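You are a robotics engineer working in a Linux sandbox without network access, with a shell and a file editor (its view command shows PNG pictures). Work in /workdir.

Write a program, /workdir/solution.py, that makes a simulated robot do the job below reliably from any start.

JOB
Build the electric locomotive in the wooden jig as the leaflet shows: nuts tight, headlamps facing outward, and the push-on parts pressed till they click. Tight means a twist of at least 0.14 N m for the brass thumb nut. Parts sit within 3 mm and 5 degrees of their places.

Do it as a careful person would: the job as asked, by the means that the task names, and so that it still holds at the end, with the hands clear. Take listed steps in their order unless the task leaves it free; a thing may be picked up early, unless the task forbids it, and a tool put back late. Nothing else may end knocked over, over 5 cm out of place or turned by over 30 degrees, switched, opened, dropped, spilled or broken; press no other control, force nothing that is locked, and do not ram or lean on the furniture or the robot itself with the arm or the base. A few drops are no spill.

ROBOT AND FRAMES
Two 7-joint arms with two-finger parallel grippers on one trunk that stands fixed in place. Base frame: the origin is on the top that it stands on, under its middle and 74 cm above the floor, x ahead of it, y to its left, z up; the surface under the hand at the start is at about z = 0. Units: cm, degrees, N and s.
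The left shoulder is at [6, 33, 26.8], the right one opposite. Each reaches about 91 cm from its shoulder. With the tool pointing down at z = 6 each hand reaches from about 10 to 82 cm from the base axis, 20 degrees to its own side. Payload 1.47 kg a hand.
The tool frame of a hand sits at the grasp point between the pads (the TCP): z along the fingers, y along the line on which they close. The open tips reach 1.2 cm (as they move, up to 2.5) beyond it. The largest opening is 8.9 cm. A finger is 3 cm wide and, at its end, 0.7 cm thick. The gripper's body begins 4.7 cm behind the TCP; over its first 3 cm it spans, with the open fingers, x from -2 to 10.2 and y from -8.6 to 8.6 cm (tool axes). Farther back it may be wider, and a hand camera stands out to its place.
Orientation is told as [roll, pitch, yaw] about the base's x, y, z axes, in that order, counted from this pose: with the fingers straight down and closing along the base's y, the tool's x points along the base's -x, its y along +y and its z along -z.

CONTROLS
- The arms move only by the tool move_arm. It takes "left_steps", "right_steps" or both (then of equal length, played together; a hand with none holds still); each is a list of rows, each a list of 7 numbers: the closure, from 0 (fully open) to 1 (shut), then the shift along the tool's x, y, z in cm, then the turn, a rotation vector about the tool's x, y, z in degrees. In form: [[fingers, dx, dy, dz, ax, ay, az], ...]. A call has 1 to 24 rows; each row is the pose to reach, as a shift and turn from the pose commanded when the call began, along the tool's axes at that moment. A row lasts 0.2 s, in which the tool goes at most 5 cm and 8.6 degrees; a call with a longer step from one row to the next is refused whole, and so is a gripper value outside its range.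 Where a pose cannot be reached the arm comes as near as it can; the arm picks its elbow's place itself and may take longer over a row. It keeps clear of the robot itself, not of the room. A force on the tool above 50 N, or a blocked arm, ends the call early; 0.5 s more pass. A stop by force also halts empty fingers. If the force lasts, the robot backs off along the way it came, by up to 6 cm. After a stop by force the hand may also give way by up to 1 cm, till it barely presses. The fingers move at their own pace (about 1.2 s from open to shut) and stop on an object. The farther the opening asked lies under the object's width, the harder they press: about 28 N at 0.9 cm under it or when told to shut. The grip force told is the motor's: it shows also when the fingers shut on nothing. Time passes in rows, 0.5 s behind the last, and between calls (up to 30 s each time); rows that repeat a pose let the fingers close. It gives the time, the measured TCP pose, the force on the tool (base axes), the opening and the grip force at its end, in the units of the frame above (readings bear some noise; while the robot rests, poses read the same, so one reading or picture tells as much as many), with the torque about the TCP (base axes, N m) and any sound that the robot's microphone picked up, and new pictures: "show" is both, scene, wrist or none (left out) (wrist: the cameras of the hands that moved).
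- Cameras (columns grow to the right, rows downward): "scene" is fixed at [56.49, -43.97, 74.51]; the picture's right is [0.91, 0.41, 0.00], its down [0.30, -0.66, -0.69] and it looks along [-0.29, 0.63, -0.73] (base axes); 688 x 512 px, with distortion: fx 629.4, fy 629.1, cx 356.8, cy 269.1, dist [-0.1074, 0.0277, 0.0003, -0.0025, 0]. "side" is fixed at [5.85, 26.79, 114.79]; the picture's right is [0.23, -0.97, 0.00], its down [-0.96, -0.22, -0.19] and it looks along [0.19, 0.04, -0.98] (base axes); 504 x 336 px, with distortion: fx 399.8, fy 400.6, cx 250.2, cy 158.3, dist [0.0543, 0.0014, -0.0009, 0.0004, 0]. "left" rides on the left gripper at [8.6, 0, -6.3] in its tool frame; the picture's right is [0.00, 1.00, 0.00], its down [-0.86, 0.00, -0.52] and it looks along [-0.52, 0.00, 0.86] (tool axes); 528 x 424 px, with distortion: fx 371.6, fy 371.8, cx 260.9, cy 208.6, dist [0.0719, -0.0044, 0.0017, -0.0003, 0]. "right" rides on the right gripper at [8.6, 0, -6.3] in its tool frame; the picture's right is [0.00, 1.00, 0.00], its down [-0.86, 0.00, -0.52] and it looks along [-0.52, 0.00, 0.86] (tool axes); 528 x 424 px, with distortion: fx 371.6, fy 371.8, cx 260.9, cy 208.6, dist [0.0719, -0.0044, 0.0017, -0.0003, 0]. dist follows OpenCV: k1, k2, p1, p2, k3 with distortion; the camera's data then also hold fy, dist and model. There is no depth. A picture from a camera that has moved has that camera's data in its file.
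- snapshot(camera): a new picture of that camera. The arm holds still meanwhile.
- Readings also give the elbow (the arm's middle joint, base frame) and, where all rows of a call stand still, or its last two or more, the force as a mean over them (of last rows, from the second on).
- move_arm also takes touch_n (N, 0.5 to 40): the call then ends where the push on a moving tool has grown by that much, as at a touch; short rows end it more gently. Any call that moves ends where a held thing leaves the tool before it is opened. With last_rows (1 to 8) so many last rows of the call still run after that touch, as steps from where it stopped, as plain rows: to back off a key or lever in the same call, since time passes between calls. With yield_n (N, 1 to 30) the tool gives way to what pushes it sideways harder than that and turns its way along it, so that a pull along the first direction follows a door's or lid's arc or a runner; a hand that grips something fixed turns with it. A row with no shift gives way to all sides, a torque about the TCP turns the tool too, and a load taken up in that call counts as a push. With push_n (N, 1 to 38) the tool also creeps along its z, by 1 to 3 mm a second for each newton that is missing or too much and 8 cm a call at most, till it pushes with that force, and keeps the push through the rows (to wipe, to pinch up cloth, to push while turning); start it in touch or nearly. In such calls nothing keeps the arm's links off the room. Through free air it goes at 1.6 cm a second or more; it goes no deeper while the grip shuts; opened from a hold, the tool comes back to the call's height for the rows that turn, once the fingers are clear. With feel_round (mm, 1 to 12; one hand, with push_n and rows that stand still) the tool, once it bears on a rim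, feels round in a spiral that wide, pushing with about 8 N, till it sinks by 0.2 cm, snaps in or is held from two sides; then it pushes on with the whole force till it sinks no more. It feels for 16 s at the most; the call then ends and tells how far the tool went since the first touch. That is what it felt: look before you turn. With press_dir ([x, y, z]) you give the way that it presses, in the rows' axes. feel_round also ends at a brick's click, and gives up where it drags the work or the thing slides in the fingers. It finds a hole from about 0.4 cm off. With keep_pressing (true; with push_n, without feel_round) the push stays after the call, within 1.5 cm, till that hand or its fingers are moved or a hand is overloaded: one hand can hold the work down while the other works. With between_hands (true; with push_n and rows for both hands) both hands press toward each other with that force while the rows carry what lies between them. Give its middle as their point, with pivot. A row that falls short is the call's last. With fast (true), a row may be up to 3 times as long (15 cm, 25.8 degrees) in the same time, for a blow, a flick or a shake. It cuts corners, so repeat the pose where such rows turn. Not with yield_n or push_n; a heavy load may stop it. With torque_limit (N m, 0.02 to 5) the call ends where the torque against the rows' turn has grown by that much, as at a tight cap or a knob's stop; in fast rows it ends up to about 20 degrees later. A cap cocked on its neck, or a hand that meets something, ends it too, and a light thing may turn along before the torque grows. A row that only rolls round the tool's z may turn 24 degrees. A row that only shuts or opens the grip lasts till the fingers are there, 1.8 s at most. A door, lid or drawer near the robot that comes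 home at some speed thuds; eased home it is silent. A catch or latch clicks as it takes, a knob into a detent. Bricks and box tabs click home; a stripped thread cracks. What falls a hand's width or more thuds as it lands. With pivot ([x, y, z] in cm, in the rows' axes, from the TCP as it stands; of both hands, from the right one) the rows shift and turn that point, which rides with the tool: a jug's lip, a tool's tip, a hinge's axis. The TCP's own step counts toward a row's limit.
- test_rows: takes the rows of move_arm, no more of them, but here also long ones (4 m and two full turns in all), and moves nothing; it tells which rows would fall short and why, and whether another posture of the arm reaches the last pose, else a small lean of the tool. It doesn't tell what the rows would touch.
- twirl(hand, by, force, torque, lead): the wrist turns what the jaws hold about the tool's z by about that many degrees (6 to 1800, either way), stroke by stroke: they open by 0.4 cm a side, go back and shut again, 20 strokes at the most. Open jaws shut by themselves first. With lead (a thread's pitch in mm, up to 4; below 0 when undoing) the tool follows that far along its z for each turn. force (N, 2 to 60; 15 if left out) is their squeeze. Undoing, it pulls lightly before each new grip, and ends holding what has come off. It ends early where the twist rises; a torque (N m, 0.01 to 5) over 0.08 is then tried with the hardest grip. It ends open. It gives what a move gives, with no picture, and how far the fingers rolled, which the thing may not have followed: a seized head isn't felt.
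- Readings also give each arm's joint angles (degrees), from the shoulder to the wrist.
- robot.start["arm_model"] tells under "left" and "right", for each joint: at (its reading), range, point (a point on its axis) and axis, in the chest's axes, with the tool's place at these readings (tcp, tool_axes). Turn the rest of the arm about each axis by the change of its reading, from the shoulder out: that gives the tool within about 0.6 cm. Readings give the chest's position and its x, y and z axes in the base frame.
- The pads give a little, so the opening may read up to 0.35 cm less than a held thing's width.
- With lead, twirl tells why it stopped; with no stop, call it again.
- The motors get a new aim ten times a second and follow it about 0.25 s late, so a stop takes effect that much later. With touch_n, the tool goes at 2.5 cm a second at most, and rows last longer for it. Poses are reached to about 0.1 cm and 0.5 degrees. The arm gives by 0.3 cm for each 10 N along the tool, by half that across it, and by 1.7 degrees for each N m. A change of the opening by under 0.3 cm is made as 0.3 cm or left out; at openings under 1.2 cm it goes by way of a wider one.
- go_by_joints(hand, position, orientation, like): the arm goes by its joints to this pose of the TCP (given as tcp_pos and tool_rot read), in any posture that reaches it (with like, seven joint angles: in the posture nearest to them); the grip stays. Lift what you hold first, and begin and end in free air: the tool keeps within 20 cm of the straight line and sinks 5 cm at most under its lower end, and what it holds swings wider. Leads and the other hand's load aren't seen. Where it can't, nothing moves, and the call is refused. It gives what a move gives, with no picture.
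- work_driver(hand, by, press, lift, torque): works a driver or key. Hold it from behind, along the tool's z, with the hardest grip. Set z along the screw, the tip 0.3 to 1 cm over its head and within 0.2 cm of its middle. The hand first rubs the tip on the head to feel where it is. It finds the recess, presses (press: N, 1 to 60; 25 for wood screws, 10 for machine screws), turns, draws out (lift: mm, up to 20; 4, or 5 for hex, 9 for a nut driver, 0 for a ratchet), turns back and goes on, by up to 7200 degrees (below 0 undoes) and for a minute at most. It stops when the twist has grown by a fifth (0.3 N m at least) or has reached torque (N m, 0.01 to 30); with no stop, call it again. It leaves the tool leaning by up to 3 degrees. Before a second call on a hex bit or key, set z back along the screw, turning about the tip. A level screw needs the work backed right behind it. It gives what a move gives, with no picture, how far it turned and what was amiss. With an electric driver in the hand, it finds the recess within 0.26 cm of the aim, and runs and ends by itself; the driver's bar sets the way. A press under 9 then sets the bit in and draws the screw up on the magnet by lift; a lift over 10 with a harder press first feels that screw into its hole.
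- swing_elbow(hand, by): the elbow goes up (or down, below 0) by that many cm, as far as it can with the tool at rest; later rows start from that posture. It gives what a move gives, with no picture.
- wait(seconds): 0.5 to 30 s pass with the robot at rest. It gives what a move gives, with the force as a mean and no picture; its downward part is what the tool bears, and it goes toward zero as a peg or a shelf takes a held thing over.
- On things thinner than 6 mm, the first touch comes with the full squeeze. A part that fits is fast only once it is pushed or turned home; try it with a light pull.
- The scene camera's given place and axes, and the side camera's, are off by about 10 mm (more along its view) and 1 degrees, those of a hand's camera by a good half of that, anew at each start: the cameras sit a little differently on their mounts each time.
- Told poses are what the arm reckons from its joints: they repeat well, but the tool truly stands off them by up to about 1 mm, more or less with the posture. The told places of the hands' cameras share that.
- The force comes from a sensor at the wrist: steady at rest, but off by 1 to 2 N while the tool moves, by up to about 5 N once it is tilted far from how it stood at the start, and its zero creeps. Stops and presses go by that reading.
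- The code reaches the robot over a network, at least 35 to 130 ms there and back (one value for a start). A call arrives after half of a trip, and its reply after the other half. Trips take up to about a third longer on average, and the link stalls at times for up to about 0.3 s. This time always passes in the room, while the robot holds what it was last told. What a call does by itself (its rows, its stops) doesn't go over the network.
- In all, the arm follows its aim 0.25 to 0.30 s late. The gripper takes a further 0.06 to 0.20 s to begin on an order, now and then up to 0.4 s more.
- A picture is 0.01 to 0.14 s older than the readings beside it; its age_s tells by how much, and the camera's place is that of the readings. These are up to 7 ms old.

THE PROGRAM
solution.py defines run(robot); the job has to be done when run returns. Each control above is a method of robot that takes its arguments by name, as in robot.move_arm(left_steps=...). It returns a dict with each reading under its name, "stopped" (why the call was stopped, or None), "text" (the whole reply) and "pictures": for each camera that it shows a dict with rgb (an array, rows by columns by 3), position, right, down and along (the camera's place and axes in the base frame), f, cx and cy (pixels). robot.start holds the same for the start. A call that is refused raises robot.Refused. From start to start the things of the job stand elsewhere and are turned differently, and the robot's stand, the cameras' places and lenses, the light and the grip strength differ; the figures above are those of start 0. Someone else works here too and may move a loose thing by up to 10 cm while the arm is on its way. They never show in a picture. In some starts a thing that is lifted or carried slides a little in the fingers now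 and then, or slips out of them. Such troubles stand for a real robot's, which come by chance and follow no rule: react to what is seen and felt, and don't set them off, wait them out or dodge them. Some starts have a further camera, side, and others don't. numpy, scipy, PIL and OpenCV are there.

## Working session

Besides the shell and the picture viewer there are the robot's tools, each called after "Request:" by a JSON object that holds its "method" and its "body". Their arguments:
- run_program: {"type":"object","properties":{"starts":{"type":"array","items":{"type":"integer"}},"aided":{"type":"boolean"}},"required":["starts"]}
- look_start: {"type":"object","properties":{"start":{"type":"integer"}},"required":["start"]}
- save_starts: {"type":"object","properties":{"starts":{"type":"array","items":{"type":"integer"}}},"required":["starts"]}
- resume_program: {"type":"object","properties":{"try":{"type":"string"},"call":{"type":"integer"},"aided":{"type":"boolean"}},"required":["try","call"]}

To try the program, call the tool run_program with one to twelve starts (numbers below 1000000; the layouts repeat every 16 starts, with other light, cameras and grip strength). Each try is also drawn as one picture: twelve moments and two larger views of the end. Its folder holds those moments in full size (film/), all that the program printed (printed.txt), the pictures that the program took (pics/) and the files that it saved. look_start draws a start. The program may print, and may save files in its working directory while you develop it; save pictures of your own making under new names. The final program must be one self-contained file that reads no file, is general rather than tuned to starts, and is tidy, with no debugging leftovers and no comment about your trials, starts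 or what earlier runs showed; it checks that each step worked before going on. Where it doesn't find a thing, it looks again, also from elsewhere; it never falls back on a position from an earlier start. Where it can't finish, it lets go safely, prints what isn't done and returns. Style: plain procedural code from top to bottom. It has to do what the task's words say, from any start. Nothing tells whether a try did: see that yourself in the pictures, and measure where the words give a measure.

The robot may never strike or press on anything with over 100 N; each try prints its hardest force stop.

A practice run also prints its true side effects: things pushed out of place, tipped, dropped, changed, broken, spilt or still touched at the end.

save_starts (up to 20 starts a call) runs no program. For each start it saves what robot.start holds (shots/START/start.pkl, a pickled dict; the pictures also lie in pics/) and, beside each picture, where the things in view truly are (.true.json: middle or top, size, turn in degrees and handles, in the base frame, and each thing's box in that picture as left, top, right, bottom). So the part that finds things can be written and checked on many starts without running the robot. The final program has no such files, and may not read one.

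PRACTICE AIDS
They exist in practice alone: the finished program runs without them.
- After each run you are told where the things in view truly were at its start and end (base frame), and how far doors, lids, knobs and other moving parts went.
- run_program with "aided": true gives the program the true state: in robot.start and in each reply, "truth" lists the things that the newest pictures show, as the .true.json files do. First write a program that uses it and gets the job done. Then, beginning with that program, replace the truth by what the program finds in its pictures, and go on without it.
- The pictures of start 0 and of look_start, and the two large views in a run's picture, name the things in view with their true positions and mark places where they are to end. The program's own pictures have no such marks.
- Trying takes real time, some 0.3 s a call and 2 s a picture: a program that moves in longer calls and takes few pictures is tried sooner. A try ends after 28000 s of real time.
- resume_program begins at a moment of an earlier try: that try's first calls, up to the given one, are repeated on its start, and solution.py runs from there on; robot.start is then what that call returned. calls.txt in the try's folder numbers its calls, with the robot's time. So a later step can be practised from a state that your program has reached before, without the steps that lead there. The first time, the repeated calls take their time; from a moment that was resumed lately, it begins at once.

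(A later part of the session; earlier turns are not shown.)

```bash
cd /workdir && cat src/a_base.py src/b_solid.py src/c_parts.py
```

```text
"""Builds the model locomotive of the leaflet in its wooden jig.

The hand cameras map the table and are calibrated on the jig. Every part is then located by fitting a
geometric model to the pictures, picked up, checked in the hand, put on by feel and checked in its seat.
Units are cm, degrees and N. A pose is a 4 x 4 matrix.
"""
import cv2
import numpy as np
from scipy.spatial.transform import Rotation

HANDS = ("left", "right")
DOWN = np.diag([-1.0, 1.0, -1.0])
UP = np.array([0.0, 0.0, 1.0])
inv = np.linalg.inv
norm = np.linalg.norm
state = {}


# ---------------------------------------------------------------- poses

def pose(position=(0, 0, 0), turn=(0, 0, 0)):
    """A pose from a position and a rotation vector."""
    T = np.eye(4)
    T[:3, :3] = Rotation.from_rotvec(turn, degrees=True).as_matrix()
    T[:3, 3] = position
    return T


def flat(x, y, z=0.0, yaw=0.0):
    return pose((x, y, z), (0, 0, yaw))


def raised(T, height):
    return flat(0, 0, height) @ T


def tool(position, yaw, tilt=0.0):
    """A hand pose with the fingers down; a positive tilt leans the wrist away from the camera."""
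    T = flat(*position, yaw) @ pose(turn=(0, tilt, 0))
    T[:3, :3] = T[:3, :3] @ DOWN
    return T


def apply(T, points):
    return np.asarray(points) @ T[:3, :3].T + T[:3, 3]


def gap(A, B):
    """Shift and rotation vector from pose A to pose B, in the axes of A."""
    D = inv(A) @ B
    return np.r_[D[:3, 3], Rotation.from_matrix(D[:3, :3]).as_rotvec(degrees=True)]


def yaw_of(T):
    """The turn about the vertical of a hand or of an upright part."""
    return np.degrees(np.arctan2(-T[..., 0, 1], T[..., 1, 1]))


def lean_of(T):
    return np.degrees(np.arccos(np.clip(T[2, 2], -1, 1)))


def wrap(angle, period=360):
    return (angle + period / 2) % period - period / 2


def unit(v):
    return v / (norm(v, axis=-1, keepdims=True) + 1e-12)


# ---------------------------------------------------------------- solid models

def bar(axis, outline, start, end, paint, taper=1.0):
    """A convex solid: an outline in the two other axes, drawn out along one. With no length it is a mark."""
    outline = np.array(outline, float)
    top = outline.mean(0) + (outline - outline.mean(0)) * taper
    k = "xyz".index(axis)
    mark = start == end
    start -= 0.004 * np.sign(end) * mark
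    return [(np.insert(outline, k, start, axis=1), np.insert(top, k, end, axis=1), paint, mark)]


def rectangle(u0, u1, v0, v1):
    return [(u0, v0), (u1, v0), (u1, v1), (u0, v1)]


def box(x0, x1, y0, y1, z0, z1, paint):
    return bar("z", rectangle(x0, x1, y0, y1), z0, z1, paint)


def arc(u, v, radius, first, last, count):
    a = np.radians(np.linspace(first, last, count))
    return list(zip(u + radius * np.cos(a), v + radius * np.sin(a)))


def rod(axis, u, v, radius, start, end, paint, taper=1.0):
    sides = 28 if radius > 0.545 else 14
    return bar(axis, arc(u, v, radius, 0, 360, sides + 1)[:-1], start, end, paint, taper)


def pin(x, y, radius, foot, top, paint):
    return rod("z", x, y, radius, foot, top - 0.15, paint) + rod("z", x, y, radius, top - 0.15, top, paint, 0.6)


def wire(start, end, paint):
    along = unit(np.subtract(end, start))
    side = unit(np.cross(along, UP))
    ring = np.array(arc(0, 0, 0.06, 0, 315, 8)) @ np.array([side, np.cross(along, side)])
    return [(ring + start, ring + end, paint, False)]


def mirrored(axes, solids):
    for axis in axes:
        flip = np.where(np.arange(3) == "xyz".index(axis), -1, 1)
        solids = solids + [(low * flip, high * flip, paint, mark) for low, high, paint, mark in solids]
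    return solids


def depths(model, points):
    """How far each point lies outside each solid of a model (below 0 inside)."""
    return np.maximum.reduceat(points @ model["normals"].T - model["levels"], model["firsts"], axis=1)


def build_model(solids, spacing=0.15):
    """Face planes, points along the edges and points on the surface of a set of convex solids."""
    normals, levels, firsts, edges, skin = [], [], [], [], []
    for number, (low, high, paint, mark) in enumerate(solids):
        n = len(low)
        middle = (low + high).mean(0) / 2
        faces = [np.array([low[i], low[(i + 1) % n], high[(i + 1) % n], high[i]]) for i in range(n)] + [low, high]
        centres = np.array([face.mean(0) for face in faces])
        areas = np.array([np.cross(face, np.roll(face, -1, 0)).sum(0) / 2 for face in faces])
        out = unit(areas) * np.sign(((centres - middle) * areas).sum(1, keepdims=True))
        firsts.append(len(normals))
        normals += list(out)
        levels += list((out * centres).sum(1))
        lines = [(high[i], high[(i + 1) % n], i, n + 1) for i in range(n)]
        if not mark:
            lines += [(low[i], low[(i + 1) % n], i, n) for i in range(n)]
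            lines += [(low[i], high[i], i, (i - 1) % n) for i in range(n)]
        for a, b, f, g in lines:
            count = int(np.ceil(norm(b - a) / spacing))
            along = unit(b - a)
            inward = [unit(centres[k] - a - along * ((centres[k] - a) @ along)) for k in (f, g)]
            facts = np.r_[along, out[n + 1 if mark else f], out[g], inward[0], inward[1], number, norm(b - a) / count]
            edges += [np.r_[a + (b - a) * (k + 0.5) / count, facts] for k in range(count)]
        for k in [n + 1] if mark else range(n + 2):
            face = faces[k]
            count = max(1, int(norm(areas[k]) / (1.5 * spacing) ** 2))
            fans = np.cumsum(norm(np.cross(face - centres[k], np.roll(face, -1, 0) - centres[k]), axis=1))
            u, v = (np.arange(count) + 0.5) / count, (np.arange(count) * 0.618 + 0.45) % 1
            i = np.searchsorted(fans, u * fans[-1])
            w = ((u * fans[-1] - np.r_[0, fans][i]) / np.diff(np.r_[0, fans])[i])[:, None]
            rim = face[i] * (1 - w) + face[(i + 1) % len(face)] * w
            points = centres[k] + (rim - centres[k]) * np.sqrt(v)[:, None]
            skin.append(np.c_[points, np.tile(np.r_[out[k], number, norm(areas[k]) / count], (count, 1))])
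    corners = [np.vstack(solid[:2]) for solid in solids]
    model = dict(normals=np.array(normals), levels=np.array(levels), firsts=np.array(firsts), corners=corners,
                 paints=np.array([solid[2] for solid in solids]), marks=np.array([solid[3] for solid in solids]),
                 low=np.vstack(corners).min(0), high=np.vstack(corners).max(0))
    edges, skin = np.array(edges), np.vstack(skin)
    owner = edges[:, 18].astype(int)
    others = (np.arange(len(solids)) != owner[:, None]) & ~model["marks"]
    alike = model["paints"] == model["paints"][owner][:, None]
    real, bare = model["marks"][owner], []
    for out, inward in ((edges[:, 6:9], edges[:, 12:15]), (edges[:, 9:12], edges[:, 15:18])):
        def within(rise, run):
            return (depths(model, edges[:, :3] + 0.012 * out * rise + 0.03 * inward * run) < 0) & others
        bare.append(~within(1, 1).any(1))
        real = real | bare[-1] & ((~(within(-1, -1) & alike).any(1)) | within(1, -1).any(1))
    sharp = ((edges[:, 6:9] * edges[:, 9:12]).sum(1) < 0.85) | model["marks"][owner]
    edges[~bare[0], 6:9], edges[~bare[1], 9:12] = edges[~bare[0], 9:12], edges[~bare[1], 6:9]
    edges = edges[real]
    model.update(edge=edges[:, :3], along=edges[:, 3:6], side_a=edges[:, 6:9], side_b=edges[:, 9:12],
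                 owner=owner[real], length=edges[:, 19], sharp=sharp[real])
    owner = skin[:, 6].astype(int)
    covering = np.where(model["marks"], np.arange(len(solids)) > owner[:, None], np.arange(len(solids)) != owner[:, None])
    under = depths(model, skin[:, :3] + 0.003 * skin[:, 3:6]) < np.where(model["marks"], 0.02, 0)
    skin = skin[~(under & covering).any(1)]
    model.update(skin=skin[:, :3], facing=skin[:, 3:6], skin_owner=skin[:, 6].astype(int), area=skin[:, 7])
    return model


def hidden(model, points, eye, owner=None):
    """Which points a model hides from an eye, all in the model's axes."""
    ray = eye - points
    start = points + 0.03 * unit(ray)
    with np.errstate(divide="ignore", invalid="ignore"):
        a, b = (model["low"] - start) / ray, (model["high"] - start) / ray
    near = np.minimum(a, b).max(1).clip(0) < np.maximum(a, b).min(1).clip(None, 1)
    normals, levels = model["normals"].astype(np.float32), model["levels"].astype(np.float32)
    here = start[near].astype(np.float32) @ normals.T - levels
    there = normals @ eye.astype(np.float32) - levels
    with np.errstate(divide="ignore", invalid="ignore"):
        cross = here / (here - there)
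    enter = np.maximum.reduceat(np.where(here > 0, np.where(there > 0, 2, cross), 0), model["firsts"], axis=1)
    leave = np.minimum.reduceat(np.where((here <= 0) & (there > 0), cross, 1), model["firsts"], axis=1)
    hit = (enter < leave) & ~model["marks"]
    if owner is not None:
        hit[np.arange(len(hit)), owner[near]] = False
    near[near] = hit.any(1)
    return near


# ---------------------------------------------------------------- the parts
# Each stands upright on z = 0 with x along the locomotive; bonnet, coupling and lamp face +x.

def shape_finger():
    pad = arc(1.0, -0.5, 0.4, 0, 90, 4) + arc(-1.0, -0.5, 0.4, 90, 180, 4) + [(-1.4, -3.6), (1.4, -3.6)]
    plate = arc(1.1, -0.41, 0.42, 0, 90, 4) + arc(-1.1, -0.41, 0.42, 90, 180, 4) + [(-1.52, -4.0), (1.52, -4.0)]
    return (bar("y", pad, 0, 0.2, "black") + bar("y", plate, 0.2, 0.7, "black")
            + box(-0.9, 0.9, 0.7, 1.38, -5.0, -1.05, "black"))


def shape_jig():
    cheek = [(1.25, 2.55), (1.88, 2.55), (1.88, 3.75), (1.55, 3.75), (1.25, 3.15)]
    stop = [(8.45, 2.55), (9.08, 2.55), (9.08, 3.75), (8.75, 3.75), (8.45, 3.15)]
    return (box(-11.5, 11.5, -3.8, 3.8, 0, 1.2, "beech")
            + mirrored("x", box(6.2, 9.08, -1.88, 1.88, 1.2, 2.55, "beech") + bar("y", stop, -1.18, 1.18, "beech"))
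            + mirrored("xy", bar("x", cheek, 6.2, 8.22, "beech") + rod("z", 10.4, 2.7, 0.38, 1.25, 1.25, "steel")))


def shape_chassis():
    inner = [(1.4, 0.75), (3.36, 0.75), (3.36, 2.15), (3.1, 2.8), (1.4, 2.8)]
    outer = [(3.84, 0.75), (5.0, 0.75), (5.0, 2.8), (4.1, 2.8), (3.84, 2.15)]
    return (box(-5.0, 5.0, -0.9, 0.9, 0, 0.3, "grey") + box(-2.2, 2.2, -0.9, 0.9, 0.3, 1.2, "grey")
            + mirrored("y", box(-5.0, 5.0, 0.9, 1.2, 0, 0.75, "grey") + box(-1.4, 1.4, 0.9, 1.2, 0.75, 1.52, "grey"))
            + mirrored("xy", bar("y", inner, 0.9, 1.2, "grey") + bar("y", outer, 0.9, 1.2, "grey"))
            + mirrored("x", box(5.0, 8.4, -1.2, 1.2, 0, 2.8, "grey") + box(2.2, 2.4, -0.9, 0.9, 0.3, 1.92, "grey")
                       + pin(6.4, 0, 0.25, 2.8, 5.5, "steel")))


def shape_wheelset():
    wheel = (rod("y", 0, 1.45, 1.45, 1.44, 1.52, "nickel") + rod("y", 0, 1.45, 1.3, 1.52, 1.9, "nickel")
             + rod("y", 0, 1.45, 1.12, 1.9, 1.9, "red") + rod("y", 0, 1.45, 0.78, 1.44, 1.25, "black", 0.3))
    return (mirrored("y", wheel) + rod("y", 0, 1.45, 0.2, -1.25, 1.25, "steel")
            + rod("y", 0, 1.45, 0.78, -0.25, 0.25, "brass"))


def shape_motor():
    can = [(0.85, 0.3), (0.85, 1.7), (0.6, 2.0), (-0.6, 2.0), (-0.85, 1.7), (-0.85, 0.3), (-0.6, 0), (0.6, 0)]
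    end = (bar("x", can, 1.71, 1.99, "black") + rod("x", 0, 1.0, 0.1, 1.99, 2.9, "steel")
           + rod("x", 0, 1.0, 0.38, 2.9, 4.5, "brass"))
    return bar("x", can, -1.71, 1.71, "steel") + mirrored("x", end) + box(-0.9, 0.9, -0.35, 0.35, 2.0, 2.0, "yellow")


def shape_footplate():
    end = (box(2.42, 10.0, -2.9, 2.9, 1.0, 1.4, "black") + rod("z", 6.4, 0, 0.29, 1.4, 1.4, "hole")
           + bar("y", [(3.3, 1.4), (3.65, 1.4), (3.55, 1.9), (3.4, 1.9)], -1.91, 1.91, "black")
           + bar("y", [(8.5, 1.4), (8.85, 1.4), (8.75, 1.9), (8.6, 1.9)], -1.91, 1.91, "black")
           + box(9.7, 10.0, -2.9, 2.9, 0, 1.0, "red") + box(10.0, 11.3, -0.6, 0.6, 0.05, 0.38, "black")
           + pin(10.75, 0, 0.19, 0.38, 1.3, "steel"))
    side = (box(-2.42, 2.42, 1.01, 2.9, 1.0, 1.4, "black") + box(-9.7, 9.7, 2.7, 2.9, 0.5, 1.0, "black")
            + pin(0, 1.55, 0.19, 1.4, 2.2, "brass")
            + bar("x", [(2.15, 1.4), (2.5, 1.4), (2.41, 1.9), (2.25, 1.9)], -2.65, 2.65, "black"))
    buffer = rod("x", 2.05, 0.62, 0.18, 10.0, 10.55, "black") + rod("x", 2.05, 0.62, 0.41, 10.55, 10.74, "black")
    return mirrored("x", end) + mirrored("y", side) + mirrored("xy", buffer)


def shape_disc():
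    return rod("z", 0, 0, 1.7, 0, 1.4, "lead") + rod("z", 0, 0, 0.28, 1.4, 1.4, "hole")


def shape_nut():
    return rod("z", 0, 0, 1.1, 0, 1.1, "brass") + rod("z", 0, 0, 0.28, 1.1, 1.1, "hole")


def shape_board():
    pads = box(0.65, 0.85, 1.4, 1.82, 1.0, 1.0, "steel") + box(0.95, 1.15, 1.4, 1.82, 1.0, 1.0, "steel")
    end = box(-1.3, 1.3, 1.05, 2.05, 0, 0.86, "black") + box(-0.4, 0.4, 1.29, 1.86, 1.0, 1.0, "black")
    return (box(-1.3, 1.3, -2.05, 2.05, 0.86, 1.0, "green") + mirrored("y", end) + mirrored("xy", pads)
            + pin(0, 0, 0.2, 1.0, 1.7, "brass"))


def shape_speaker():
    return (rod("z", 0, 0, 0.8, 0, 0.9, "nickel") + rod("z", 0, 0, 1.1, 0.9, 1.4, "black")
            + rod("z", 0, 0, 1.1, 1.4, 1.4, "steel") + rod("z", 0, 0, 0.94, 1.4, 1.4, "black"))


def shape_cab():
    def windows(axis, face, spans):
        return sum((bar(axis, rectangle(a, b, 3.5, 4.67), face, face, "glass") for a, b in spans), [])
    side = (box(-2.95, 2.95, 2.55, 2.8, 0, 2.72, "red") + box(-2.95, 2.95, 2.55, 2.8, 2.72, 5.2, "cream")
            + windows("y", 2.8, [(-2.5, -1.04), (-0.73, 0.73), (1.04, 2.5)]))
    end = (box(2.7, 2.95, -2.55, 2.55, 0, 2.72, "red") + box(2.7, 2.95, -2.55, 2.55, 2.72, 5.2, "cream")
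           + windows("x", 2.95, [(-2.14, -0.25), (0.25, 2.14)]))
    return mirrored("y", side) + mirrored("x", end)


def shape_bonnet():
    shell = [(-2.2, 0), (2.2, 0)] + arc(1.4, 2.45, 0.8, 0, 90, 5) + arc(-1.4, 2.45, 0.8, 90, 180, 5)
    return (bar("x", shell, -3.1, 3.1, "red") + pin(2.02, 0, 0.2, 3.25, 3.9, "brass")
            + bar("x", rectangle(-1.3, 1.3, 0.9, 2.6), 3.1, 3.1, "grille")
            + mirrored("y", bar("y", rectangle(-3.05, 3.05, 0.45, 0.75), 2.2, 2.2, "cream")))


def shape_coupling():
    return (box(-0.6, 0.6, -0.6, 0.6, 0, 1.5, "iron") + rod("z", 0, 0, 0.22, 1.5, 1.5, "hole")
            + box(0.6, 1.8, -0.17, 0.17, 0, 0.44, "iron") + box(1.43, 1.8, -0.17, 0.17, 0.44, 1.0, "iron")
            + box(1.15, 1.43, -0.17, 0.17, 0.7, 1.0, "iron"))


def shape_roof():
    vault = [(-2.9, 0.7), (2.9, 0.7), (2.9, 0.97), (2.03, 1.28), (0.9, 1.45), (-0.9, 1.45), (-2.03, 1.28), (-2.9, 0.97)]
    return (box(-2.65, 2.65, -2.5, 2.5, 0, 0.7, "silver") + bar("x", vault, -3.3, 3.3, "silver")
            + box(-2.0, 2.0, -1.4, 1.4, 1.2, 2.1, "silver") + mirrored("x", pin(1.1, 0, 0.2, 2.1, 2.7, "steel")))


def shape_pantograph():
    base = [(1.1, 0), (1.1, 0.9), (0.95, 1.1), (-0.95, 1.1), (-1.1, 0.9), (-1.1, 0)]
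    arms = (wire((0.68, 0.89, 1.1), (2.15, 0.89, 1.9), "steel") + wire((2.15, 0.89, 1.9), (0, 0.56, 3.04), "steel")
            + wire((0.19, 1.2, 3.2), (0.19, 1.7, 2.95), "copper"))
    end = wire((0.19, -1.2, 3.2), (0.19, 1.2, 3.2), "copper") + wire((2.15, -0.89, 1.9), (2.15, 0.89, 1.9), "steel")
    return (bar("x", base, -1.8, 1.8, "orange") + mirrored("x", end + rod("z", 1.1, 0, 0.22, 1.1, 1.1, "hole"))
            + mirrored("xy", arms))


def shape_lamp():
    return (box(-0.58, 0.58, -0.58, 0.58, 0, 0.82, "black") + rod("x", 0, 1.4, 0.6, -0.48, 0.61, "black")
            + rod("x", 0, 1.4, 0.6, -0.48, -0.8, "black", 0.5) + rod("x", 0, 1.4, 0.64, 0.61, 0.72, "brass")
            + rod("x", 0, 1.4, 0.49, 0.72, 0.72, "cream") + rod("z", 0, 0, 0.22, -0.001, -0.001, "hole"))

MODELS = {name[6:]: build_model(make()) for name, make in list(globals().items()) if name.startswith("shape_")}
```

```bash
cd /workdir && cat src/d_fit.py src/e_arm.py
```

```text
# ---------------------------------------------------------------- fitting models to pictures

def told_pose(picture):
    T = pose(picture["position"])
    T[:3, :3] = Rotation.from_matrix(np.array([picture[k] for k in ("right", "down", "along")]).T).as_matrix()
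    return T


def make_view(hand, picture, opening):
    return dict(hand=hand, rgb=np.ascontiguousarray(picture["rgb"], np.uint8), opening=opening,
                tool=told_pose(picture) @ inv(state["told mount"][hand]),
                focal=np.array([picture["f"], picture.get("fy", picture["f"])]),
                centre=np.array([picture["cx"], picture["cy"]]), dist=np.array(picture.get("dist", np.zeros(5)), float))


def focal(view):
    return view["focal"] * state["zoom"][view["hand"]]


def camera(view):
    return view["tool"] @ state["mount"][view["hand"]]


def project(view, points):
    """Pixels of points in the base frame; those behind or far beside the camera land outside the picture."""
    q = apply(inv(camera(view)), points)
    x, y = (np.clip(q[..., k] / np.maximum(q[..., 2], 1e-3), -1.5, 1.5) for k in (0, 1))
    k1, k2, p1, p2, k3 = view["dist"]
    r = x * x + y * y
    stretch = 1 + r * (k1 + r * (k2 + r * k3))
    u = x * stretch + 2 * p1 * x * y + p2 * (r + 2 * x * x)
    v = y * stretch + 2 * p2 * x * y + p1 * (r + 2 * y * y)
    return np.stack([u, v], -1) * focal(view) + view["centre"]


def ground(view, pixels, height=0.0):
    """Where the rays through pixels meet a level plane."""
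    lens = np.eye(3)
    lens[[0, 1], [0, 1]], lens[:2, 2] = focal(view), view["centre"]
    xy = cv2.undistortPoints(np.array(pixels, float).reshape(-1, 1, 2), lens, view["dist"]).reshape(-1, 2)
    C = camera(view)
    rays = np.c_[xy, np.ones(len(xy))] @ C[:3, :3].T
    return C[:3, 3] + rays * ((height - C[2, 3]) / np.minimum(rays[:, 2:], -1e-3))


def inside(view, pixels, margin=2):
    return ((pixels > margin) & (pixels < np.array(view["rgb"].shape[1::-1]) - 1 - margin)).all(-1)


def sample(image, pixels):
    grid = pixels.astype(np.float32).reshape(-1, pixels.shape[-2], 2)
    found = cv2.remap(image, grid, None, cv2.INTER_LINEAR, borderMode=cv2.BORDER_REPLICATE)
    return found.reshape(pixels.shape[:-1] + image.shape[2:])


def tip_depth(opening):
    """How far the fingertips reach beyond the TCP."""
    return np.sqrt(5.5 ** 2 - (opening / 2 - 0.9) ** 2) - 3.0


def finger_poses(view):
    shift = (0, view["opening"] / 2, tip_depth(view["opening"]))
    return [view["tool"] @ flat(0, 0, 0, yaw) @ pose(shift) for yaw in (0, 180)]


def in_sight(view, points, blockers):
    """Which points in the base frame lie in the picture, behind neither the fingers nor other things."""
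    eye = camera(view)[:3, 3]
    seen = inside(view, project(view, points), 4)
    for kind, T in list(blockers) + [("finger", F) for F in finger_poses(view)]:
        back = inv(T)
        seen[seen] = ~hidden(MODELS[kind], apply(back, points[seen]), apply(back, eye))
    return seen


def thinned(chosen, most):
    return chosen[np.linspace(0, len(chosen) - 1, most).astype(int)] if len(chosen) > most else chosen


def visible_edges(view, model, T, blockers=(), most=900):
    eye = apply(inv(T), camera(view)[:3, 3])
    ray = unit(eye - model["edge"])
    a, b = (model["side_a"] * ray).sum(1), (model["side_b"] * ray).sum(1)
    facing = np.where(model["sharp"], (a > 0) | (b > 0), a * b < 0) & (np.abs((model["along"] * ray).sum(1)) < 0.96)
    chosen = thinned(np.flatnonzero(facing), most)
    chosen = chosen[in_sight(view, apply(T, model["edge"][chosen]), blockers)]
    return chosen[~hidden(model, model["edge"][chosen], eye, model["owner"][chosen])]


def contrast(view):
    """The picture as brightness and two strengthened colour differences."""
    if "contrast" not in view:
        mix = np.array([[0.4, 0.45, 0.15], [1.3, -1.3, 0], [0, 0.9, -0.9]], np.float32)
        image = cv2.transform(view["rgb"].astype(np.float32), mix)
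        image[..., 1:] = cv2.GaussianBlur(image[..., 1:], (0, 0), 0.7)
        view["contrast"] = image
    return view["contrast"]


def edge_offsets(view, points, along, reach):
    """Searches across edges: the distance in pixels to the likeliest step, its strength and the way across."""
    pixels = project(view, points)
    tangent = unit(project(view, points + 0.02 * along) - pixels)
    across = np.c_[-tangent[:, 1], tangent[:, 0]]
    steps = np.arange(-reach - 1.5, reach + 1.6, 0.5)
    line = pixels[:, None] + steps[:, None] * across[:, None]
    profile = sum(sample(contrast(view), line + side * tangent[:, None]) for side in (-1.2, 0, 1.2)) / 3
    slope = norm(profile[:, 3:] - profile[:, :-3], axis=2)
    before, peak, after = slope[:, :-2], slope[:, 1:-1], slope[:, 2:]
    spot = steps[2:-3] + 0.25 + 0.25 * (after - before) / np.maximum(2 * peak - before - after, 1e-3)
    strength = peak / (profile[:, 2:-3, 0] + 45)
    merit = np.where((peak >= before) & (peak > after), np.minimum(strength, 0.2) * np.exp(-(spot / reach) ** 2), 0)
    best = np.arange(len(points)), merit.argmax(1)
    found = merit[best] > 0
    return np.where(found, spot[best], reach), strength[best] * found, across


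def pixel_rates(view, points, across, frame):
    """Pixels that points move across their edges for each cm and degree that they move in the axes of a frame."""
    C = camera(view)
    q = apply(inv(C), points)
    n = across * focal(view) / q[:, 2:]
    rate = np.c_[n, -(n * q[:, :2]).sum(1) / q[:, 2]] @ C[:3, :3].T @ frame[:3, :3]
    return np.c_[rate, np.radians(np.cross(apply(inv(frame), points), rate))]


def trust(strength):
    return np.clip((strength - 0.03) / 0.07, 0, 1)


def solve_robustly(rates, offsets, weights, reach, stiffness, away):
    """The step that fits most edges, held by a spring towards where the estimate began; and its information."""
    step = np.zeros(rates.shape[1])
    for scale in (reach, reach / 2, reach / 3, reach / 4):
        w = weights / (1 + ((offsets - rates @ step) / max(scale, 0.35)) ** 2) ** 2
        information = rates.T @ (rates * w[:, None]) + stiffness
        step = np.linalg.solve(information, rates.T @ (w * offsets) - stiffness @ away)
    return step, information


def refine(kind, T, views, spread, reaches=(4, 2.5, 1.5, 1.5), blockers=(), most=900, axes=None):
    """Fits a model's edges to views. spread is how far it may shift and turn, along upright axes by default.

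    Returns the pose, the share of the visible edges that the pictures show, and the standard errors.
    """
    model = MODELS[kind]
    frame = np.eye(4)
    frame[:3, :3] = np.eye(3) if axes is None else axes[:3, :3]
    stiffness, away = np.diag(1 / np.array(spread, float) ** 2), np.zeros(6)
    for turn, reach in enumerate(reaches):
        if turn in (0, len(reaches) - 2):
            chosen = [visible_edges(view, model, T, blockers, most) for view in views]
        frame[:3, 3] = apply(T, (model["low"] + model["high"]) / 2)
        rows = []
        for view, i in zip(views, chosen):
            if len(i) > 5:
                points = apply(T, model["edge"][i])
                offsets, strength, across = edge_offsets(view, points, model["along"][i] @ T[:3, :3].T, reach)
                rows.append(np.c_[pixel_rates(view, points, across, frame), offsets, trust(strength),
                                  model["length"][i] / model["length"][i].mean()])
        if not rows:
            return T, 0.0, np.array(spread, float)
        rows = np.vstack(rows)
        step, information = solve_robustly(rows[:, :6], rows[:, 6], rows[:, 7] * rows[:, 8], reach, stiffness, away)
        away += step
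        T = frame @ pose(step[:3], step[3:]) @ inv(frame) @ T
    match = np.average(rows[:, 7] * np.exp(-((rows[:, 6] - rows[:, :6] @ step) / 0.9) ** 2), weights=rows[:, 8])
    return T, match, np.sqrt(np.diag(inv(information)))



# ---------------------------------------------------------------- the arms

WIDEST = 8.89


class Trouble(Exception):
    """A step did not go as planned."""


def command(name, **arguments):
    try:
        reply = getattr(state["robot"], name)(**arguments)
    except state["robot"].Refused as refusal:
        raise Trouble(f"{name} was refused: {refusal}")
    if "left_tcp_pos" in reply:
        state["reading"] = reply
    return reply


def reading(hand, name):
    return np.array(state["reading"][f"{hand}_{name}"], float)


def hand_pose(hand):
    T = pose(reading(hand, "tcp_pos"))
    T[:3, :3] = Rotation.from_euler("xyz", reading(hand, "tool_rot"), degrees=True).as_matrix() @ DOWN
    return T


def side_of(hand):
    return 1 if hand == "left" else -1


def other(hand):
    return HANDS[hand == "left"]


def shoulder(hand):
    return np.add(state["arms"][hand]["point"][0], state["chest"])


def forward(hand, angles):
    """For rows of joint angles: the tool's poses, and a point and the axis of each joint."""
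    arm = state["arms"][hand]
    turns = np.radians(np.atleast_2d(angles) - arm["at"])[..., None, None]
    T, points, axes = pose(state["chest"]), [], []
    for joint, (point, axis) in enumerate(zip(np.array(arm["point"]), unit(np.array(arm["axis"])))):
        K = np.cross(np.eye(3), axis)
        step = np.tile(np.eye(4), (len(turns), 1, 1))
        step[:, :3, :3] += np.sin(turns[:, joint]) * K + (1 - np.cos(turns[:, joint])) * (K @ K)
        step[:, :3, 3] = point - step[:, :3, :3] @ point
        T = T @ step
        points.append(T[:, :3, :3] @ point + T[:, :3, 3])
        axes.append(T[:, :3, :3] @ axis)
    grasp = pose(arm["tcp"])
    grasp[:3, :3] = np.transpose(arm["tool_axes"])
    return T @ grasp, np.stack(points, 1), np.stack(axes, 1)


def inverse(hand, poses, near=None):
    """Joint angles with the elbow up for tool poses, and the strain of each posture (infinite if out of reach)."""
    poses = np.reshape(poses, (-1, 4, 4))
    low, high = np.transpose(state["arms"][hand]["range"])
    wrist = poses[:, :3, 3] - 25 * poses[:, :3, 2] - shoulder(hand)
    bearing, radius = np.degrees(np.arctan2(wrist[:, 1], wrist[:, 0])), norm(wrist[:, :2], axis=1)
    q = np.zeros((len(poses), 7))
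    q[:, 0] = -side_of(hand) * bearing
    q[:, 1] = np.interp(radius, [20, 45, 70], [-50, 0, 55])
    q[:, 3] = np.interp(radius, [20, 45, 70], [165, 125, 40])
    q[:, 5] = 180 - q[:, 1] - q[:, 3]
    q[:, 6] = side_of(hand) * wrap(yaw_of(poses) - bearing - 180)
    if near is not None:
        q[:] = near
    for _ in range(22):
        T, points, axes = forward(hand, q)
        twist = Rotation.from_matrix(poses[:, :3, :3] @ T[:, :3, :3].transpose(0, 2, 1)).as_rotvec()
        error = np.c_[poses[:, :3, 3] - T[:, :3, 3], 30 * twist]
        J = np.concatenate([np.cross(axes, T[:, None, :3, 3] - points), 30 * axes], 2)
        excess = np.radians(q - np.clip(q, low + 20, high - 20))
        spring = np.where(excess != 0, 0.3, 0.0)
        pull = spring * excess
        spring[:, 2] += 0.02
        pull[:, 2] += 0.02 * np.radians(q[:, 2])
        damped = J @ J.transpose(0, 2, 1) + (spring + 0.05)[:, :, None] * np.eye(7)
        step = np.degrees(np.linalg.solve(damped, J @ error[..., None] - pull[..., None])[..., 0])
        q = np.clip(q + step * np.minimum(1, 20 / (np.abs(step).max(1, keepdims=True) + 1e-9)), low + 3, high - 3)
    spare = np.minimum(q - low, high - q)
    spare[:, 3] = np.minimum(spare[:, 3], q[:, 3] - 18)
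    strain = (np.clip(1 - spare / 35, 0, None) ** 2).sum(1) * 3 + (q[:, 2] / 40) ** 2 + (q[:, 4] / 90) ** 2
    return q, np.where((norm(error, axis=1) < 0.1) & (spare.min(1) > 7), strain, np.inf)


def glide(hand, goal, step=4.5, hold=0, **options):
    """Moves the tool in a straight line; options go to move_arm."""
    way = gap(hand_pose(hand), goal)
    count = int(max(1, np.ceil(norm(way[:3]) / step), np.ceil(norm(way[3:]) / 8)))
    if count + hold > 24:
        reply = glide(hand, hand_pose(hand) @ pose(way[:3] / 2, way[3:] / 2), step, **options)
        return reply if reply["stopped"] else glide(hand, goal, step, hold, **options)
    rows = [[state["closure"][hand], *(way * min(k / count, 1)).tolist()] for k in range(1, count + hold + 1)]
    return command("move_arm", **{hand + "_steps": rows}, **options)


def set_fingers(hand, opening):
    state["closure"][hand] = float(np.clip(1 - opening / WIDEST, 0, 1))
    command("move_arm", **{hand + "_steps": [[state["closure"][hand], 0, 0, 0, 0, 0, 0]] * 2})
    return float(reading(hand, "opening"))


def look(hand):
    command("wait", seconds=0.5)
    return make_view(hand, command("snapshot", camera=hand)["pictures"][hand], float(reading(hand, "opening")))
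```

```bash
cd /workdir && cat src/f_room.py src/g_move.py src/h_map.py src/z_log.py x_survey.py dev.py
```

```text
# ---------------------------------------------------------------- keeping clear

CELL = 0.25
CORNER = np.array([-36.0, -84.0])
GRID = CORNER + CELL * (np.stack(np.meshgrid(np.arange(512), np.arange(800), indexing="ij"), -1) + 0.5)
TALL = 200.0
BALLS = np.array([5.5, 5.5, 9.5, 6.5, 6.5, 7.5, 6.5, 6.5, 6.5, 7.0, 5.0, 6.0, 4.5, 3.0])


def cells(points, size=CELL):
    i = np.floor((points[..., :2] - CORNER) / size).astype(np.int32)
    return tuple(np.clip(i[..., k], 0, int(GRID.shape[k] * CELL / size) - 1) for k in (0, 1))


def spread(heights, size, count):
    """A height map grown sideways and upward, cell by cell."""
    layers = []
    for k in range(count):
        heights = cv2.dilate(heights, cv2.getStructuringElement(cv2.MORPH_CROSS if k % 2 else cv2.MORPH_RECT, (3, 3)))
        layers.append(np.where(heights > 0, heights + np.float32(k * size), 0).astype(np.float16))
    return np.stack(layers, -1)


def obstacles(but=None):
    """The heights of all that stands on the table, finely for the hand and coarsely for the arm."""
    heights = state["clutter"].copy()
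    for thing in state["things"]:
        if thing is not but:
            points = apply(thing["pose"], np.vstack([MODELS[thing["kind"]][key] for key in ("skin", "edge")]))
            np.maximum.at(heights, cells(points), points[:, 2])
    coarse = heights.reshape(len(heights) // 4, 4, -1, 4).max((1, 3))
    return spread(heights, CELL, 10), spread(coarse, 1.0, 14)


def room(layers, size, points):
    """How far points stay from the obstacles, as far as the layers tell."""
    return (points[..., 2, None] > layers[cells(points, size)]).sum(-1) * size


def lattice(xs, ys, zs):
    return np.stack(np.meshgrid(xs, ys, zs), -1).reshape(-1, 3)


def finger_points(opening):
    tip, half = tip_depth(opening), opening / 2
    one = np.vstack([lattice(np.linspace(-1.5, 1.5, 7), [half, half + 0.7], [tip]),
                     lattice([-1.5, 1.5], [half, half + 0.7], tip - np.arange(0.5, 4.1, 0.7)),
                     lattice([-0.9, -0.3, 0.3, 0.9], [half + 1.4], [tip - 1.1, tip - 2.5, tip - 4])])
    return np.vstack([one, one * [1, -1, 1]])


def body_points(opening):
    knuckle, depth = np.interp(opening, [0, WIDEST], [5.6, 8.6]), np.interp(opening, [0, WIDEST], [-4.2, -6.0])
    links = [(x, y, z) for x in (-1.3, 0, 1.3) for y, z in np.linspace((opening / 2 + 1.4, tip_depth(opening) - 4),
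                                                                       (knuckle, depth), 5)]
    one = np.vstack([links, lattice([-2, 0, 2], np.linspace(0, 5.2, 5), [-4.5]),
                     lattice([-3.6, 3.6], [0, 2.6, 5.2], [-11, -14]), lattice([-5.5, -3.1], [0, 1.3, 2.6], [-8.1, -11.6]),
                     lattice([4, 5.6, 7.2, 9, 10.8], [0, 1.3], [-6.2, -9.5])])
    return np.vstack([one, one * [1, -1, 1]])


def carried(poses, points):
    return np.einsum("nab,kb->nka", poses[:, :3, :3], points) + poses[:, None, :3, 3]


def balls(hand, angles):
    """The middles of balls of radius BALLS that cover an arm from its foot to the camera."""
    T, joints, _ = forward(hand, angles)
    top, upper, elbow, wrist = (joints[:, k] for k in (0, 2, 3, 4))
    links = [top - 20 * UP, top - 12 * UP, top, (top + upper) / 2, upper, elbow,
             (2 * elbow + wrist) / 3, (elbow + 2 * wrist) / 3, wrist]
    ends = carried(T, np.array([(0, 0, -24), (0, 0, -16), (0, 0, -9), (0, 0, -2), (9, 0, -8)]))
    return np.concatenate([np.stack(links, 1), ends], 1)


def arm_room(hand, angles, maps):
    """How far the arm stays from the room, from itself and from the other arm."""
    own, beside = balls(hand, angles), balls(other(hand), reading(other(hand), "joint angles"))
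    apart = norm(own[:, 3:, None] - beside, axis=-1) - BALLS[3:, None] - BALLS
    folded = norm(own[:, 8:, None] - own[:, None, :4], axis=-1) - BALLS[8:, None] - BALLS[:4]
    around = np.minimum(room(maps[1], 1.0, own[:, 3:11]), own[:, 3:11, 2]) - BALLS[3:11]
    return np.minimum.reduce([apart.min((1, 2)) - 2, folded.min((1, 2)) + 1, around.min(1)])


def hand_room(poses, points, maps, floor):
    """How far points that ride with the tool stay from obstacles; 0 where they come lower than floor."""
    points = carried(poses, points)
    return np.where(points[..., 2] > floor, room(maps[0], CELL, points), 0).min(1)


# ---------------------------------------------------------------- moving through free air

def load_points(hand):
    """Points on the fingers and on what they hold, in the tool's axes."""
    points = finger_points(float(reading(hand, "opening")))
    if state["held"][hand]:
        thing, grip = state["held"][hand]
        skin = MODELS[thing["kind"]]["skin"]
        points = np.vstack([points, apply(grip, skin[thinned(np.arange(len(skin)), 400)])])
    return points


def sweep(stops):
    """Closely spaced joint angles on the way through the given ones."""
    return np.vstack([np.linspace(a, b, 2 + int((np.abs(b - a) * [1, 1, 0.5, 0.7, 0.4, 0.4, 0.2]).max() / 1.2))
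                      for a, b in zip(stops, stops[1:])])


def way_is_clear(hand, stops, maps):
    """Whether the way by the joints keeps its distance, or at least as much of it as its two ends have."""
    angles = sweep(stops)
    poses = forward(hand, angles)[0]
    for gaps, wanted in ((arm_room(hand, angles, maps), 2.0), (hand_room(poses, load_points(hand), maps, 1.0), 1.5),
                         (hand_room(poses, body_points(float(reading(hand, "opening"))), maps, 1.0), 2.0)):
        ends = np.clip(gaps[[0, -1]], 0.25, wanted)
        ends[0] = min(ends[0], gaps[0]) if gaps[0] < 0 else ends[0]
        if (gaps < np.interp(np.linspace(0, 1, len(gaps)), [0, 0.25, 0.75, 1], [ends[0], max(ends.min(), 0.25), max(ends.min(), 0.25), ends[1]]) - 0.01).any():
            return False
    return True


def at_height(T, height):
    return raised(T, max(0.0, height - T[2, 3]))


def around_shoulder(hand, bearing, radius, height):
    place = shoulder(hand)[:2] + radius * np.array([np.cos(np.radians(bearing)), np.sin(np.radians(bearing))])
    return tool((*place, height), bearing + 180)


def bearing_of(hand, T):
    x, y = T[:2, 3] - shoulder(hand)[:2]
    return np.degrees(np.arctan2(y, x))


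def find_way(hand, goal, maps):
    """The lowest clear way to a pose: straight up, by the joints, straight down. None if there is none."""
    start, now = hand_pose(hand), reading(hand, "joint angles")
    for detour in (False, True):
        for height in (0, 8, 10, 12, 14, 16, 19, 22, 26, 30, 36):
            stops = [at_height(start, height), at_height(goal, height), goal]
            if detour:
                stops[1:1] = [around_shoulder(hand, bearing_of(hand, T), 35, max(T[2, 3], 12)) for T in stops[:2]]
            angles, strain = inverse(hand, stops)
            lift, reached = inverse(hand, stops[0], now)
            angles[0], strain[0] = (lift[0], reached[0]) if height > start[2, 3] else (now, 0)
            if np.isfinite(strain).all() and way_is_clear(hand, angles[:-1], maps):
                if arm_room(hand, sweep(angles[-2:]), maps).min() > 0:
                    return stops[:-1], angles[:-1]
    return None


def checked(hand, reply, goal):
    if reply["stopped"] or norm(gap(hand_pose(hand), goal) * [1, 1, 1, 0.2, 0.2, 0.2]) > 1.0:
        raise Trouble(f"the {hand} arm stopped on its way: {reply['stopped']}")


def jump(hand, goal, angles):
    turn = Rotation.from_matrix(goal[:3, :3] @ DOWN).as_euler("xyz", degrees=True)
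    checked(hand, command("go_by_joints", hand=hand, position=goal[:3, 3].tolist(), orientation=turn.tolist(),
                          like=angles.tolist()), goal)


def travel(hand, goal):
    way = find_way(hand, goal, obstacles())
    if way is None:
        raise Trouble(f"the {hand} arm has no clear way")
    stops, angles = way
    if stops[0][2, 3] > hand_pose(hand)[2, 3] + 0.2:
        checked(hand, glide(hand, stops[0]), stops[0])
    for stop, before, after in zip(stops[1:], angles, angles[1:]):
        pieces = 1 + int(abs(after[0] - before[0]) / 55)
        for between in np.linspace(before, after, pieces + 1)[1:-1]:
            jump(hand, forward(hand, between)[0][0], between)
        jump(hand, stop, after)
    if stops[-1][2, 3] > goal[2, 3] + 0.01:
        checked(hand, glide(hand, goal, step=3.0), goal)


def camera_at(hand, position, yaw, tilt):
    T = tool(position, yaw, tilt)
    T[:3, 3] -= T[:3, :3] @ state["mount"][hand][:3, 3]
    return T


# ---------------------------------------------------------------- telling the table from what stands on it

def tints(view):
    """The picture as logarithms of brightness, yellowness and redness."""
    logs = np.log(cv2.GaussianBlur(view["rgb"].astype(np.float32), (0, 0), 0.7) + 4)
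    return cv2.transform(logs, np.array([[0, 1, 0], [0, 1, -1], [1, -1.3, 0.3]], np.float32))


def learn_wood(views):
    """The commonest yellowish tint in one camera's pictures."""
    found = np.vstack([tints(view)[:280:4, ::4].reshape(-1, 3) for view in views])
    found = found[(found[:, 1] > 0.24) & (found[:, 0] > 4.0)]
    middle = np.median(found, 0)
    for width in (3, 2, 1, 1, 1):
        middle = np.median(found[(np.abs(found - middle) < np.array([0.5, 0.06, 0.02]) * width).all(1)], 0)
    return middle


def finger_mask(view):
    mask = np.zeros(view["rgb"].shape[:2], np.uint8)
    for T in finger_poses(view):
        for corners in MODELS["finger"]["corners"]:
            cv2.fillConvexPoly(mask, cv2.convexHull(project(view, apply(T, corners)).astype(np.int32)), 1)
    return cv2.dilate(mask, np.ones((9, 9), np.uint8)) > 0


def colours(view):
    """Tints as differences from the table's, with its light and shade taken out; also marks the bare table."""
    if "colours" not in view:
        found = tints(view) - state["wood"][view["hand"]].astype(np.float32)
        light, yellow, red = cv2.split(found)
        glare = np.clip(view["rgb"][..., 0] - np.float32(215), 0, None) / 40
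        alike = (np.abs(yellow) < 0.1 + 0.04 * glare) & (red < 0.033) & (red > -0.04 - 0.06 * glare)
        weight = (alike & (light > -0.8)).astype(np.float32)
        total, count = (cv2.GaussianBlur(cv2.resize(a, None, fx=0.25, fy=0.25, interpolation=cv2.INTER_AREA), (0, 0), 5)
                        for a in (weight * light, weight))
        found[..., 0] -= cv2.resize((total - 0.001) / (count + 0.01), light.shape[::-1])
        view["fingers"] = finger_mask(view)
        view["table"] = alike & (found[..., 0] > -0.42) & (found[..., 0] < 0.25) & ~view["fingers"]
        view["colours"] = found
    return view["colours"]


def tally(views, points):
    """In how many views each point is seen, and in how many the bare table is seen in line with it."""
    seen, bare = np.zeros((2,) + points.shape[:-1], np.uint8)
    for view in views:
        colours(view)
        pixels = project(view, points)
        shown = inside(view, pixels) & (norm(points - camera(view)[:3, 3], axis=-1) < 85)
        column, row = np.rint(pixels[shown]).astype(int).T
        seen[shown] += ~view["fingers"][row, column]
        bare[shown] += view["table"][row, column]
    return seen, bare


FLOOR = np.dstack([GRID, np.zeros(GRID.shape[:2])])[::2, ::2]


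def find_walls(views):
    """How far ahead and to the left the table is known to reach."""
    bare = cv2.morphologyEx((tally(views, FLOOR)[1] > 0).astype(np.uint8), cv2.MORPH_OPEN, np.ones((9, 9), np.uint8))
    labels = cv2.connectedComponents(bare)[1]
    top = labels == np.bincount(labels.ravel(), bare.ravel()).argmax()
    return FLOOR[top.sum(1) > 24, 0, 0].max(initial=55) - 0.5, FLOOR[0, top.sum(0) > 24, 1].max(initial=50) - 0.5


def fixtures(far, left):
    """A height map of the walls and of the robot's post."""
    return np.float32(TALL) * ((GRID[..., 0] > far) | (GRID[..., 1] > left) | (norm(GRID, axis=-1) < 5.5))
import time as _time, pickle as _pickle, traceback as _tb
np.set_printoptions(suppress=True, linewidth=220, precision=2)
_views = []
def note(*a):
    with open('log.txt', 'a') as f: print(f"[{state.get('calls',0)} t={state['reading']['time_s']:.0f} cpu={_time.process_time():.0f}]", *a, file=f)
_command = command
def command(name, **kw):
    state['calls'] = state.get('calls', 0) + 1
    try: r = _command(name, **kw)
    except Trouble as e: note('REFUSED', name, e); raise
    h = kw.get('hand') or ('left' if 'left_steps' in kw else 'right' if 'right_steps' in kw else None)
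    if h:
        rest = [l for l in r['text'].split('\n') if not l.startswith(('left_', 'right_', 'chest', 'time_s'))]
        rows = kw.get(h + '_steps')
        o = {k: v for k, v in kw.items() if k not in ('hand', 'like', 'position', 'orientation', h + '_steps')}
        note('  >', name, h[0], (len(rows), np.round(rows[-1], 2).tolist()) if rows else '', o, 'tcp', r[h + '_tcp_pos'], r[h + '_tool_rot'], 'F', r[h + '_ft_force'], 'M', r[h + '_ft_torque'], 'w', r[h + '_opening'], r[h + '_gripper_force'], 'q', np.round(r[h + '_joint angles']).astype(int).tolist(), rest)
    if 'truth' in r: state['truth'] = r['truth']
    return r
_look = look
def look(hand):
    v = _look(hand); v['number'] = state['views'] = state.get('views', -1) + 1
    with open('views.pkl', 'ab') as f:
        _pickle.dump({**{k: x for k, x in v.items() if k in ('hand','tool','opening','focal','centre','dist','number')}, 'rgb': cv2.imencode('.png', v['rgb'])[1], 'call': state['calls'], 'mount': dict(state['mount']), 'zoom': dict(state['zoom']), 'told mount': state['told mount'], 'wood': dict(state['wood']), 'q': {h: reading(h, 'joint angles') for h in HANDS}, 'tcp': hand_pose(hand), 'held': state['held'][hand] and (state['held'][hand][0]['kind'], state['held'][hand][1]),
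                      'things': [(t['kind'], t['pose']) for t in state['things']]}, f)
    note('  view', v['number'], hand)
    return v
LOOKOUTS = {"left": [(33, 33, 180, 5), (34, 4, 140, 8), (50, 4, 150, 30), (52, 34, 180, 30), (33, 36, 70, 10),
                     (46, 56, 215, 25), (22, 66, 245, 15), (50, 76, 225, 30), (20, 86, 255, 28)],
            "right": [(33, -33, 180, 5), (30, -8, 210, 8), (50, -4, 210, 30), (52, -34, 180, 30), (42, -54, 150, 22)]}
def run(robot):
    state.update(robot=robot, reading=robot.start, arms=robot.start["arm_model"], chest=np.array(robot.start["chest position"]),
                 closure=dict.fromkeys(HANDS, 0.0), held=dict.fromkeys(HANDS), things=[], mount={h: np.eye(4) for h in HANDS}, wood={})
    state['clutter'] = fixtures(60, 56)
    for hand in HANDS:
        T = around_shoulder(hand, 0, 33, 33); jump(hand, T, inverse(hand, T)[0][0])
    views=[]
    for hand in HANDS:
        for k,(x, y, yaw, tilt) in enumerate(LOOKOUTS[hand]):
            try:
                travel(hand, camera_at((x, y, 42), yaw, tilt)); views.append(look(hand))
            except Trouble as e: note(hand, x, y, e)
            if k==4:
                state['wood'][hand]=learn_wood([v for v in views if v['hand']==hand])
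                w=find_walls(views); note('walls',w); state['clutter']=fixtures(w[0]-1,w[1]-1)
        if hand=='left': travel(hand, around_shoulder(hand, 10, 30, 36))
import pickle, ast, re, time, sys, glob, json, os
if os.path.exists("/workdir/v/a.png"): os.remove("/workdir/v/a.png")
for f in sorted(glob.glob('/workdir/src/[a-y]_*.py')): exec(compile(open(f).read(),f,'exec'))
np.set_printoptions(suppress=True,linewidth=200,precision=2)
def read_pose(r,h):
    state['reading']=r; return hand_pose(h)
def setup(s):
    r=pickle.load(open(f'/workdir/shots/{s}/start.pkl','rb'))
    state['told mount']={h:inv(read_pose(r,h))@told_pose(r['pictures'][h]) for h in HANDS}
    state.update(mount=dict(state['told mount']),zoom={h:1. for h in HANDS},arms=r['arm_model'],chest=np.array(r['chest position']),things=[],held=dict.fromkeys(HANDS)); return r
def load_log(p):
    return [dict(make_view(h,r['pictures'][h],r[h+'_opening']),name=n) for h,n,r in pickle.load(open(p,'rb'))]
def overlay(view,items,N=480,pad=1.15,blockers=(),centre=None,half=None,gamma=.7,raw=False):
    pts=np.vstack([project(view,apply(T,np.vstack(MODELS[k]['corners']))) for k,T in items]) if centre is None else None
    c=(pts.min(0)+pts.max(0))/2 if centre is None else np.array(centre); w=(pts.max(0)-pts.min(0)).max()/2*pad+3 if half is None else half
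    k=N/2/w; M=np.array([[k,0,N/2-k*c[0]],[0,k,N/2-k*c[1]]])
    im=cv2.warpAffine(view['rgb'][:,:,::-1],M,(N,N),flags=cv2.INTER_CUBIC); im=(255*(im/255.)**gamma).astype(np.uint8)
    if raw: return im
    for kind,T in items:
        m=MODELS[kind]; i=visible_edges(view,m,T,[b for b in list(items)+list(blockers) if b[1] is not T],5000)
        if len(i)==0: continue
        P=apply(T,m['edge'][i]); A=m['along'][i]@T[:3,:3].T
        o,s,_=edge_offsets(view,P,A,1.5); g=trust(s)*np.exp(-(o/.9)**2)
        for p,q in zip(project(view,P)@M[:,:2].T+M[:,2],g):
            cv2.circle(im,(int(p[0]*8),int(p[1]*8)),8,(0,255,0) if q>.4 else (255,0,255),-1,cv2.LINE_AA,3)
    return im
def sheet(ims,cols,path='v/a.png'):
    ims=list(ims)
    while len(ims)%cols: ims.append(ims[0]*0)
    cv2.imwrite(path,np.vstack([np.hstack(ims[i:i+cols]) for i in range(0,len(ims),cols)]))
def load_views(d):
    out=[]
    with open(f'/workdir/runs/{d}/views.pkl','rb') as f:
        while True:
            try: v=pickle.load(f)
            except EOFError: return out
            v['rgb']=cv2.imdecode(v['rgb'],1); out.append(v)
            if 'told' in v: v['tool']=v['told']@inv(state['told mount'][v['hand']])
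```

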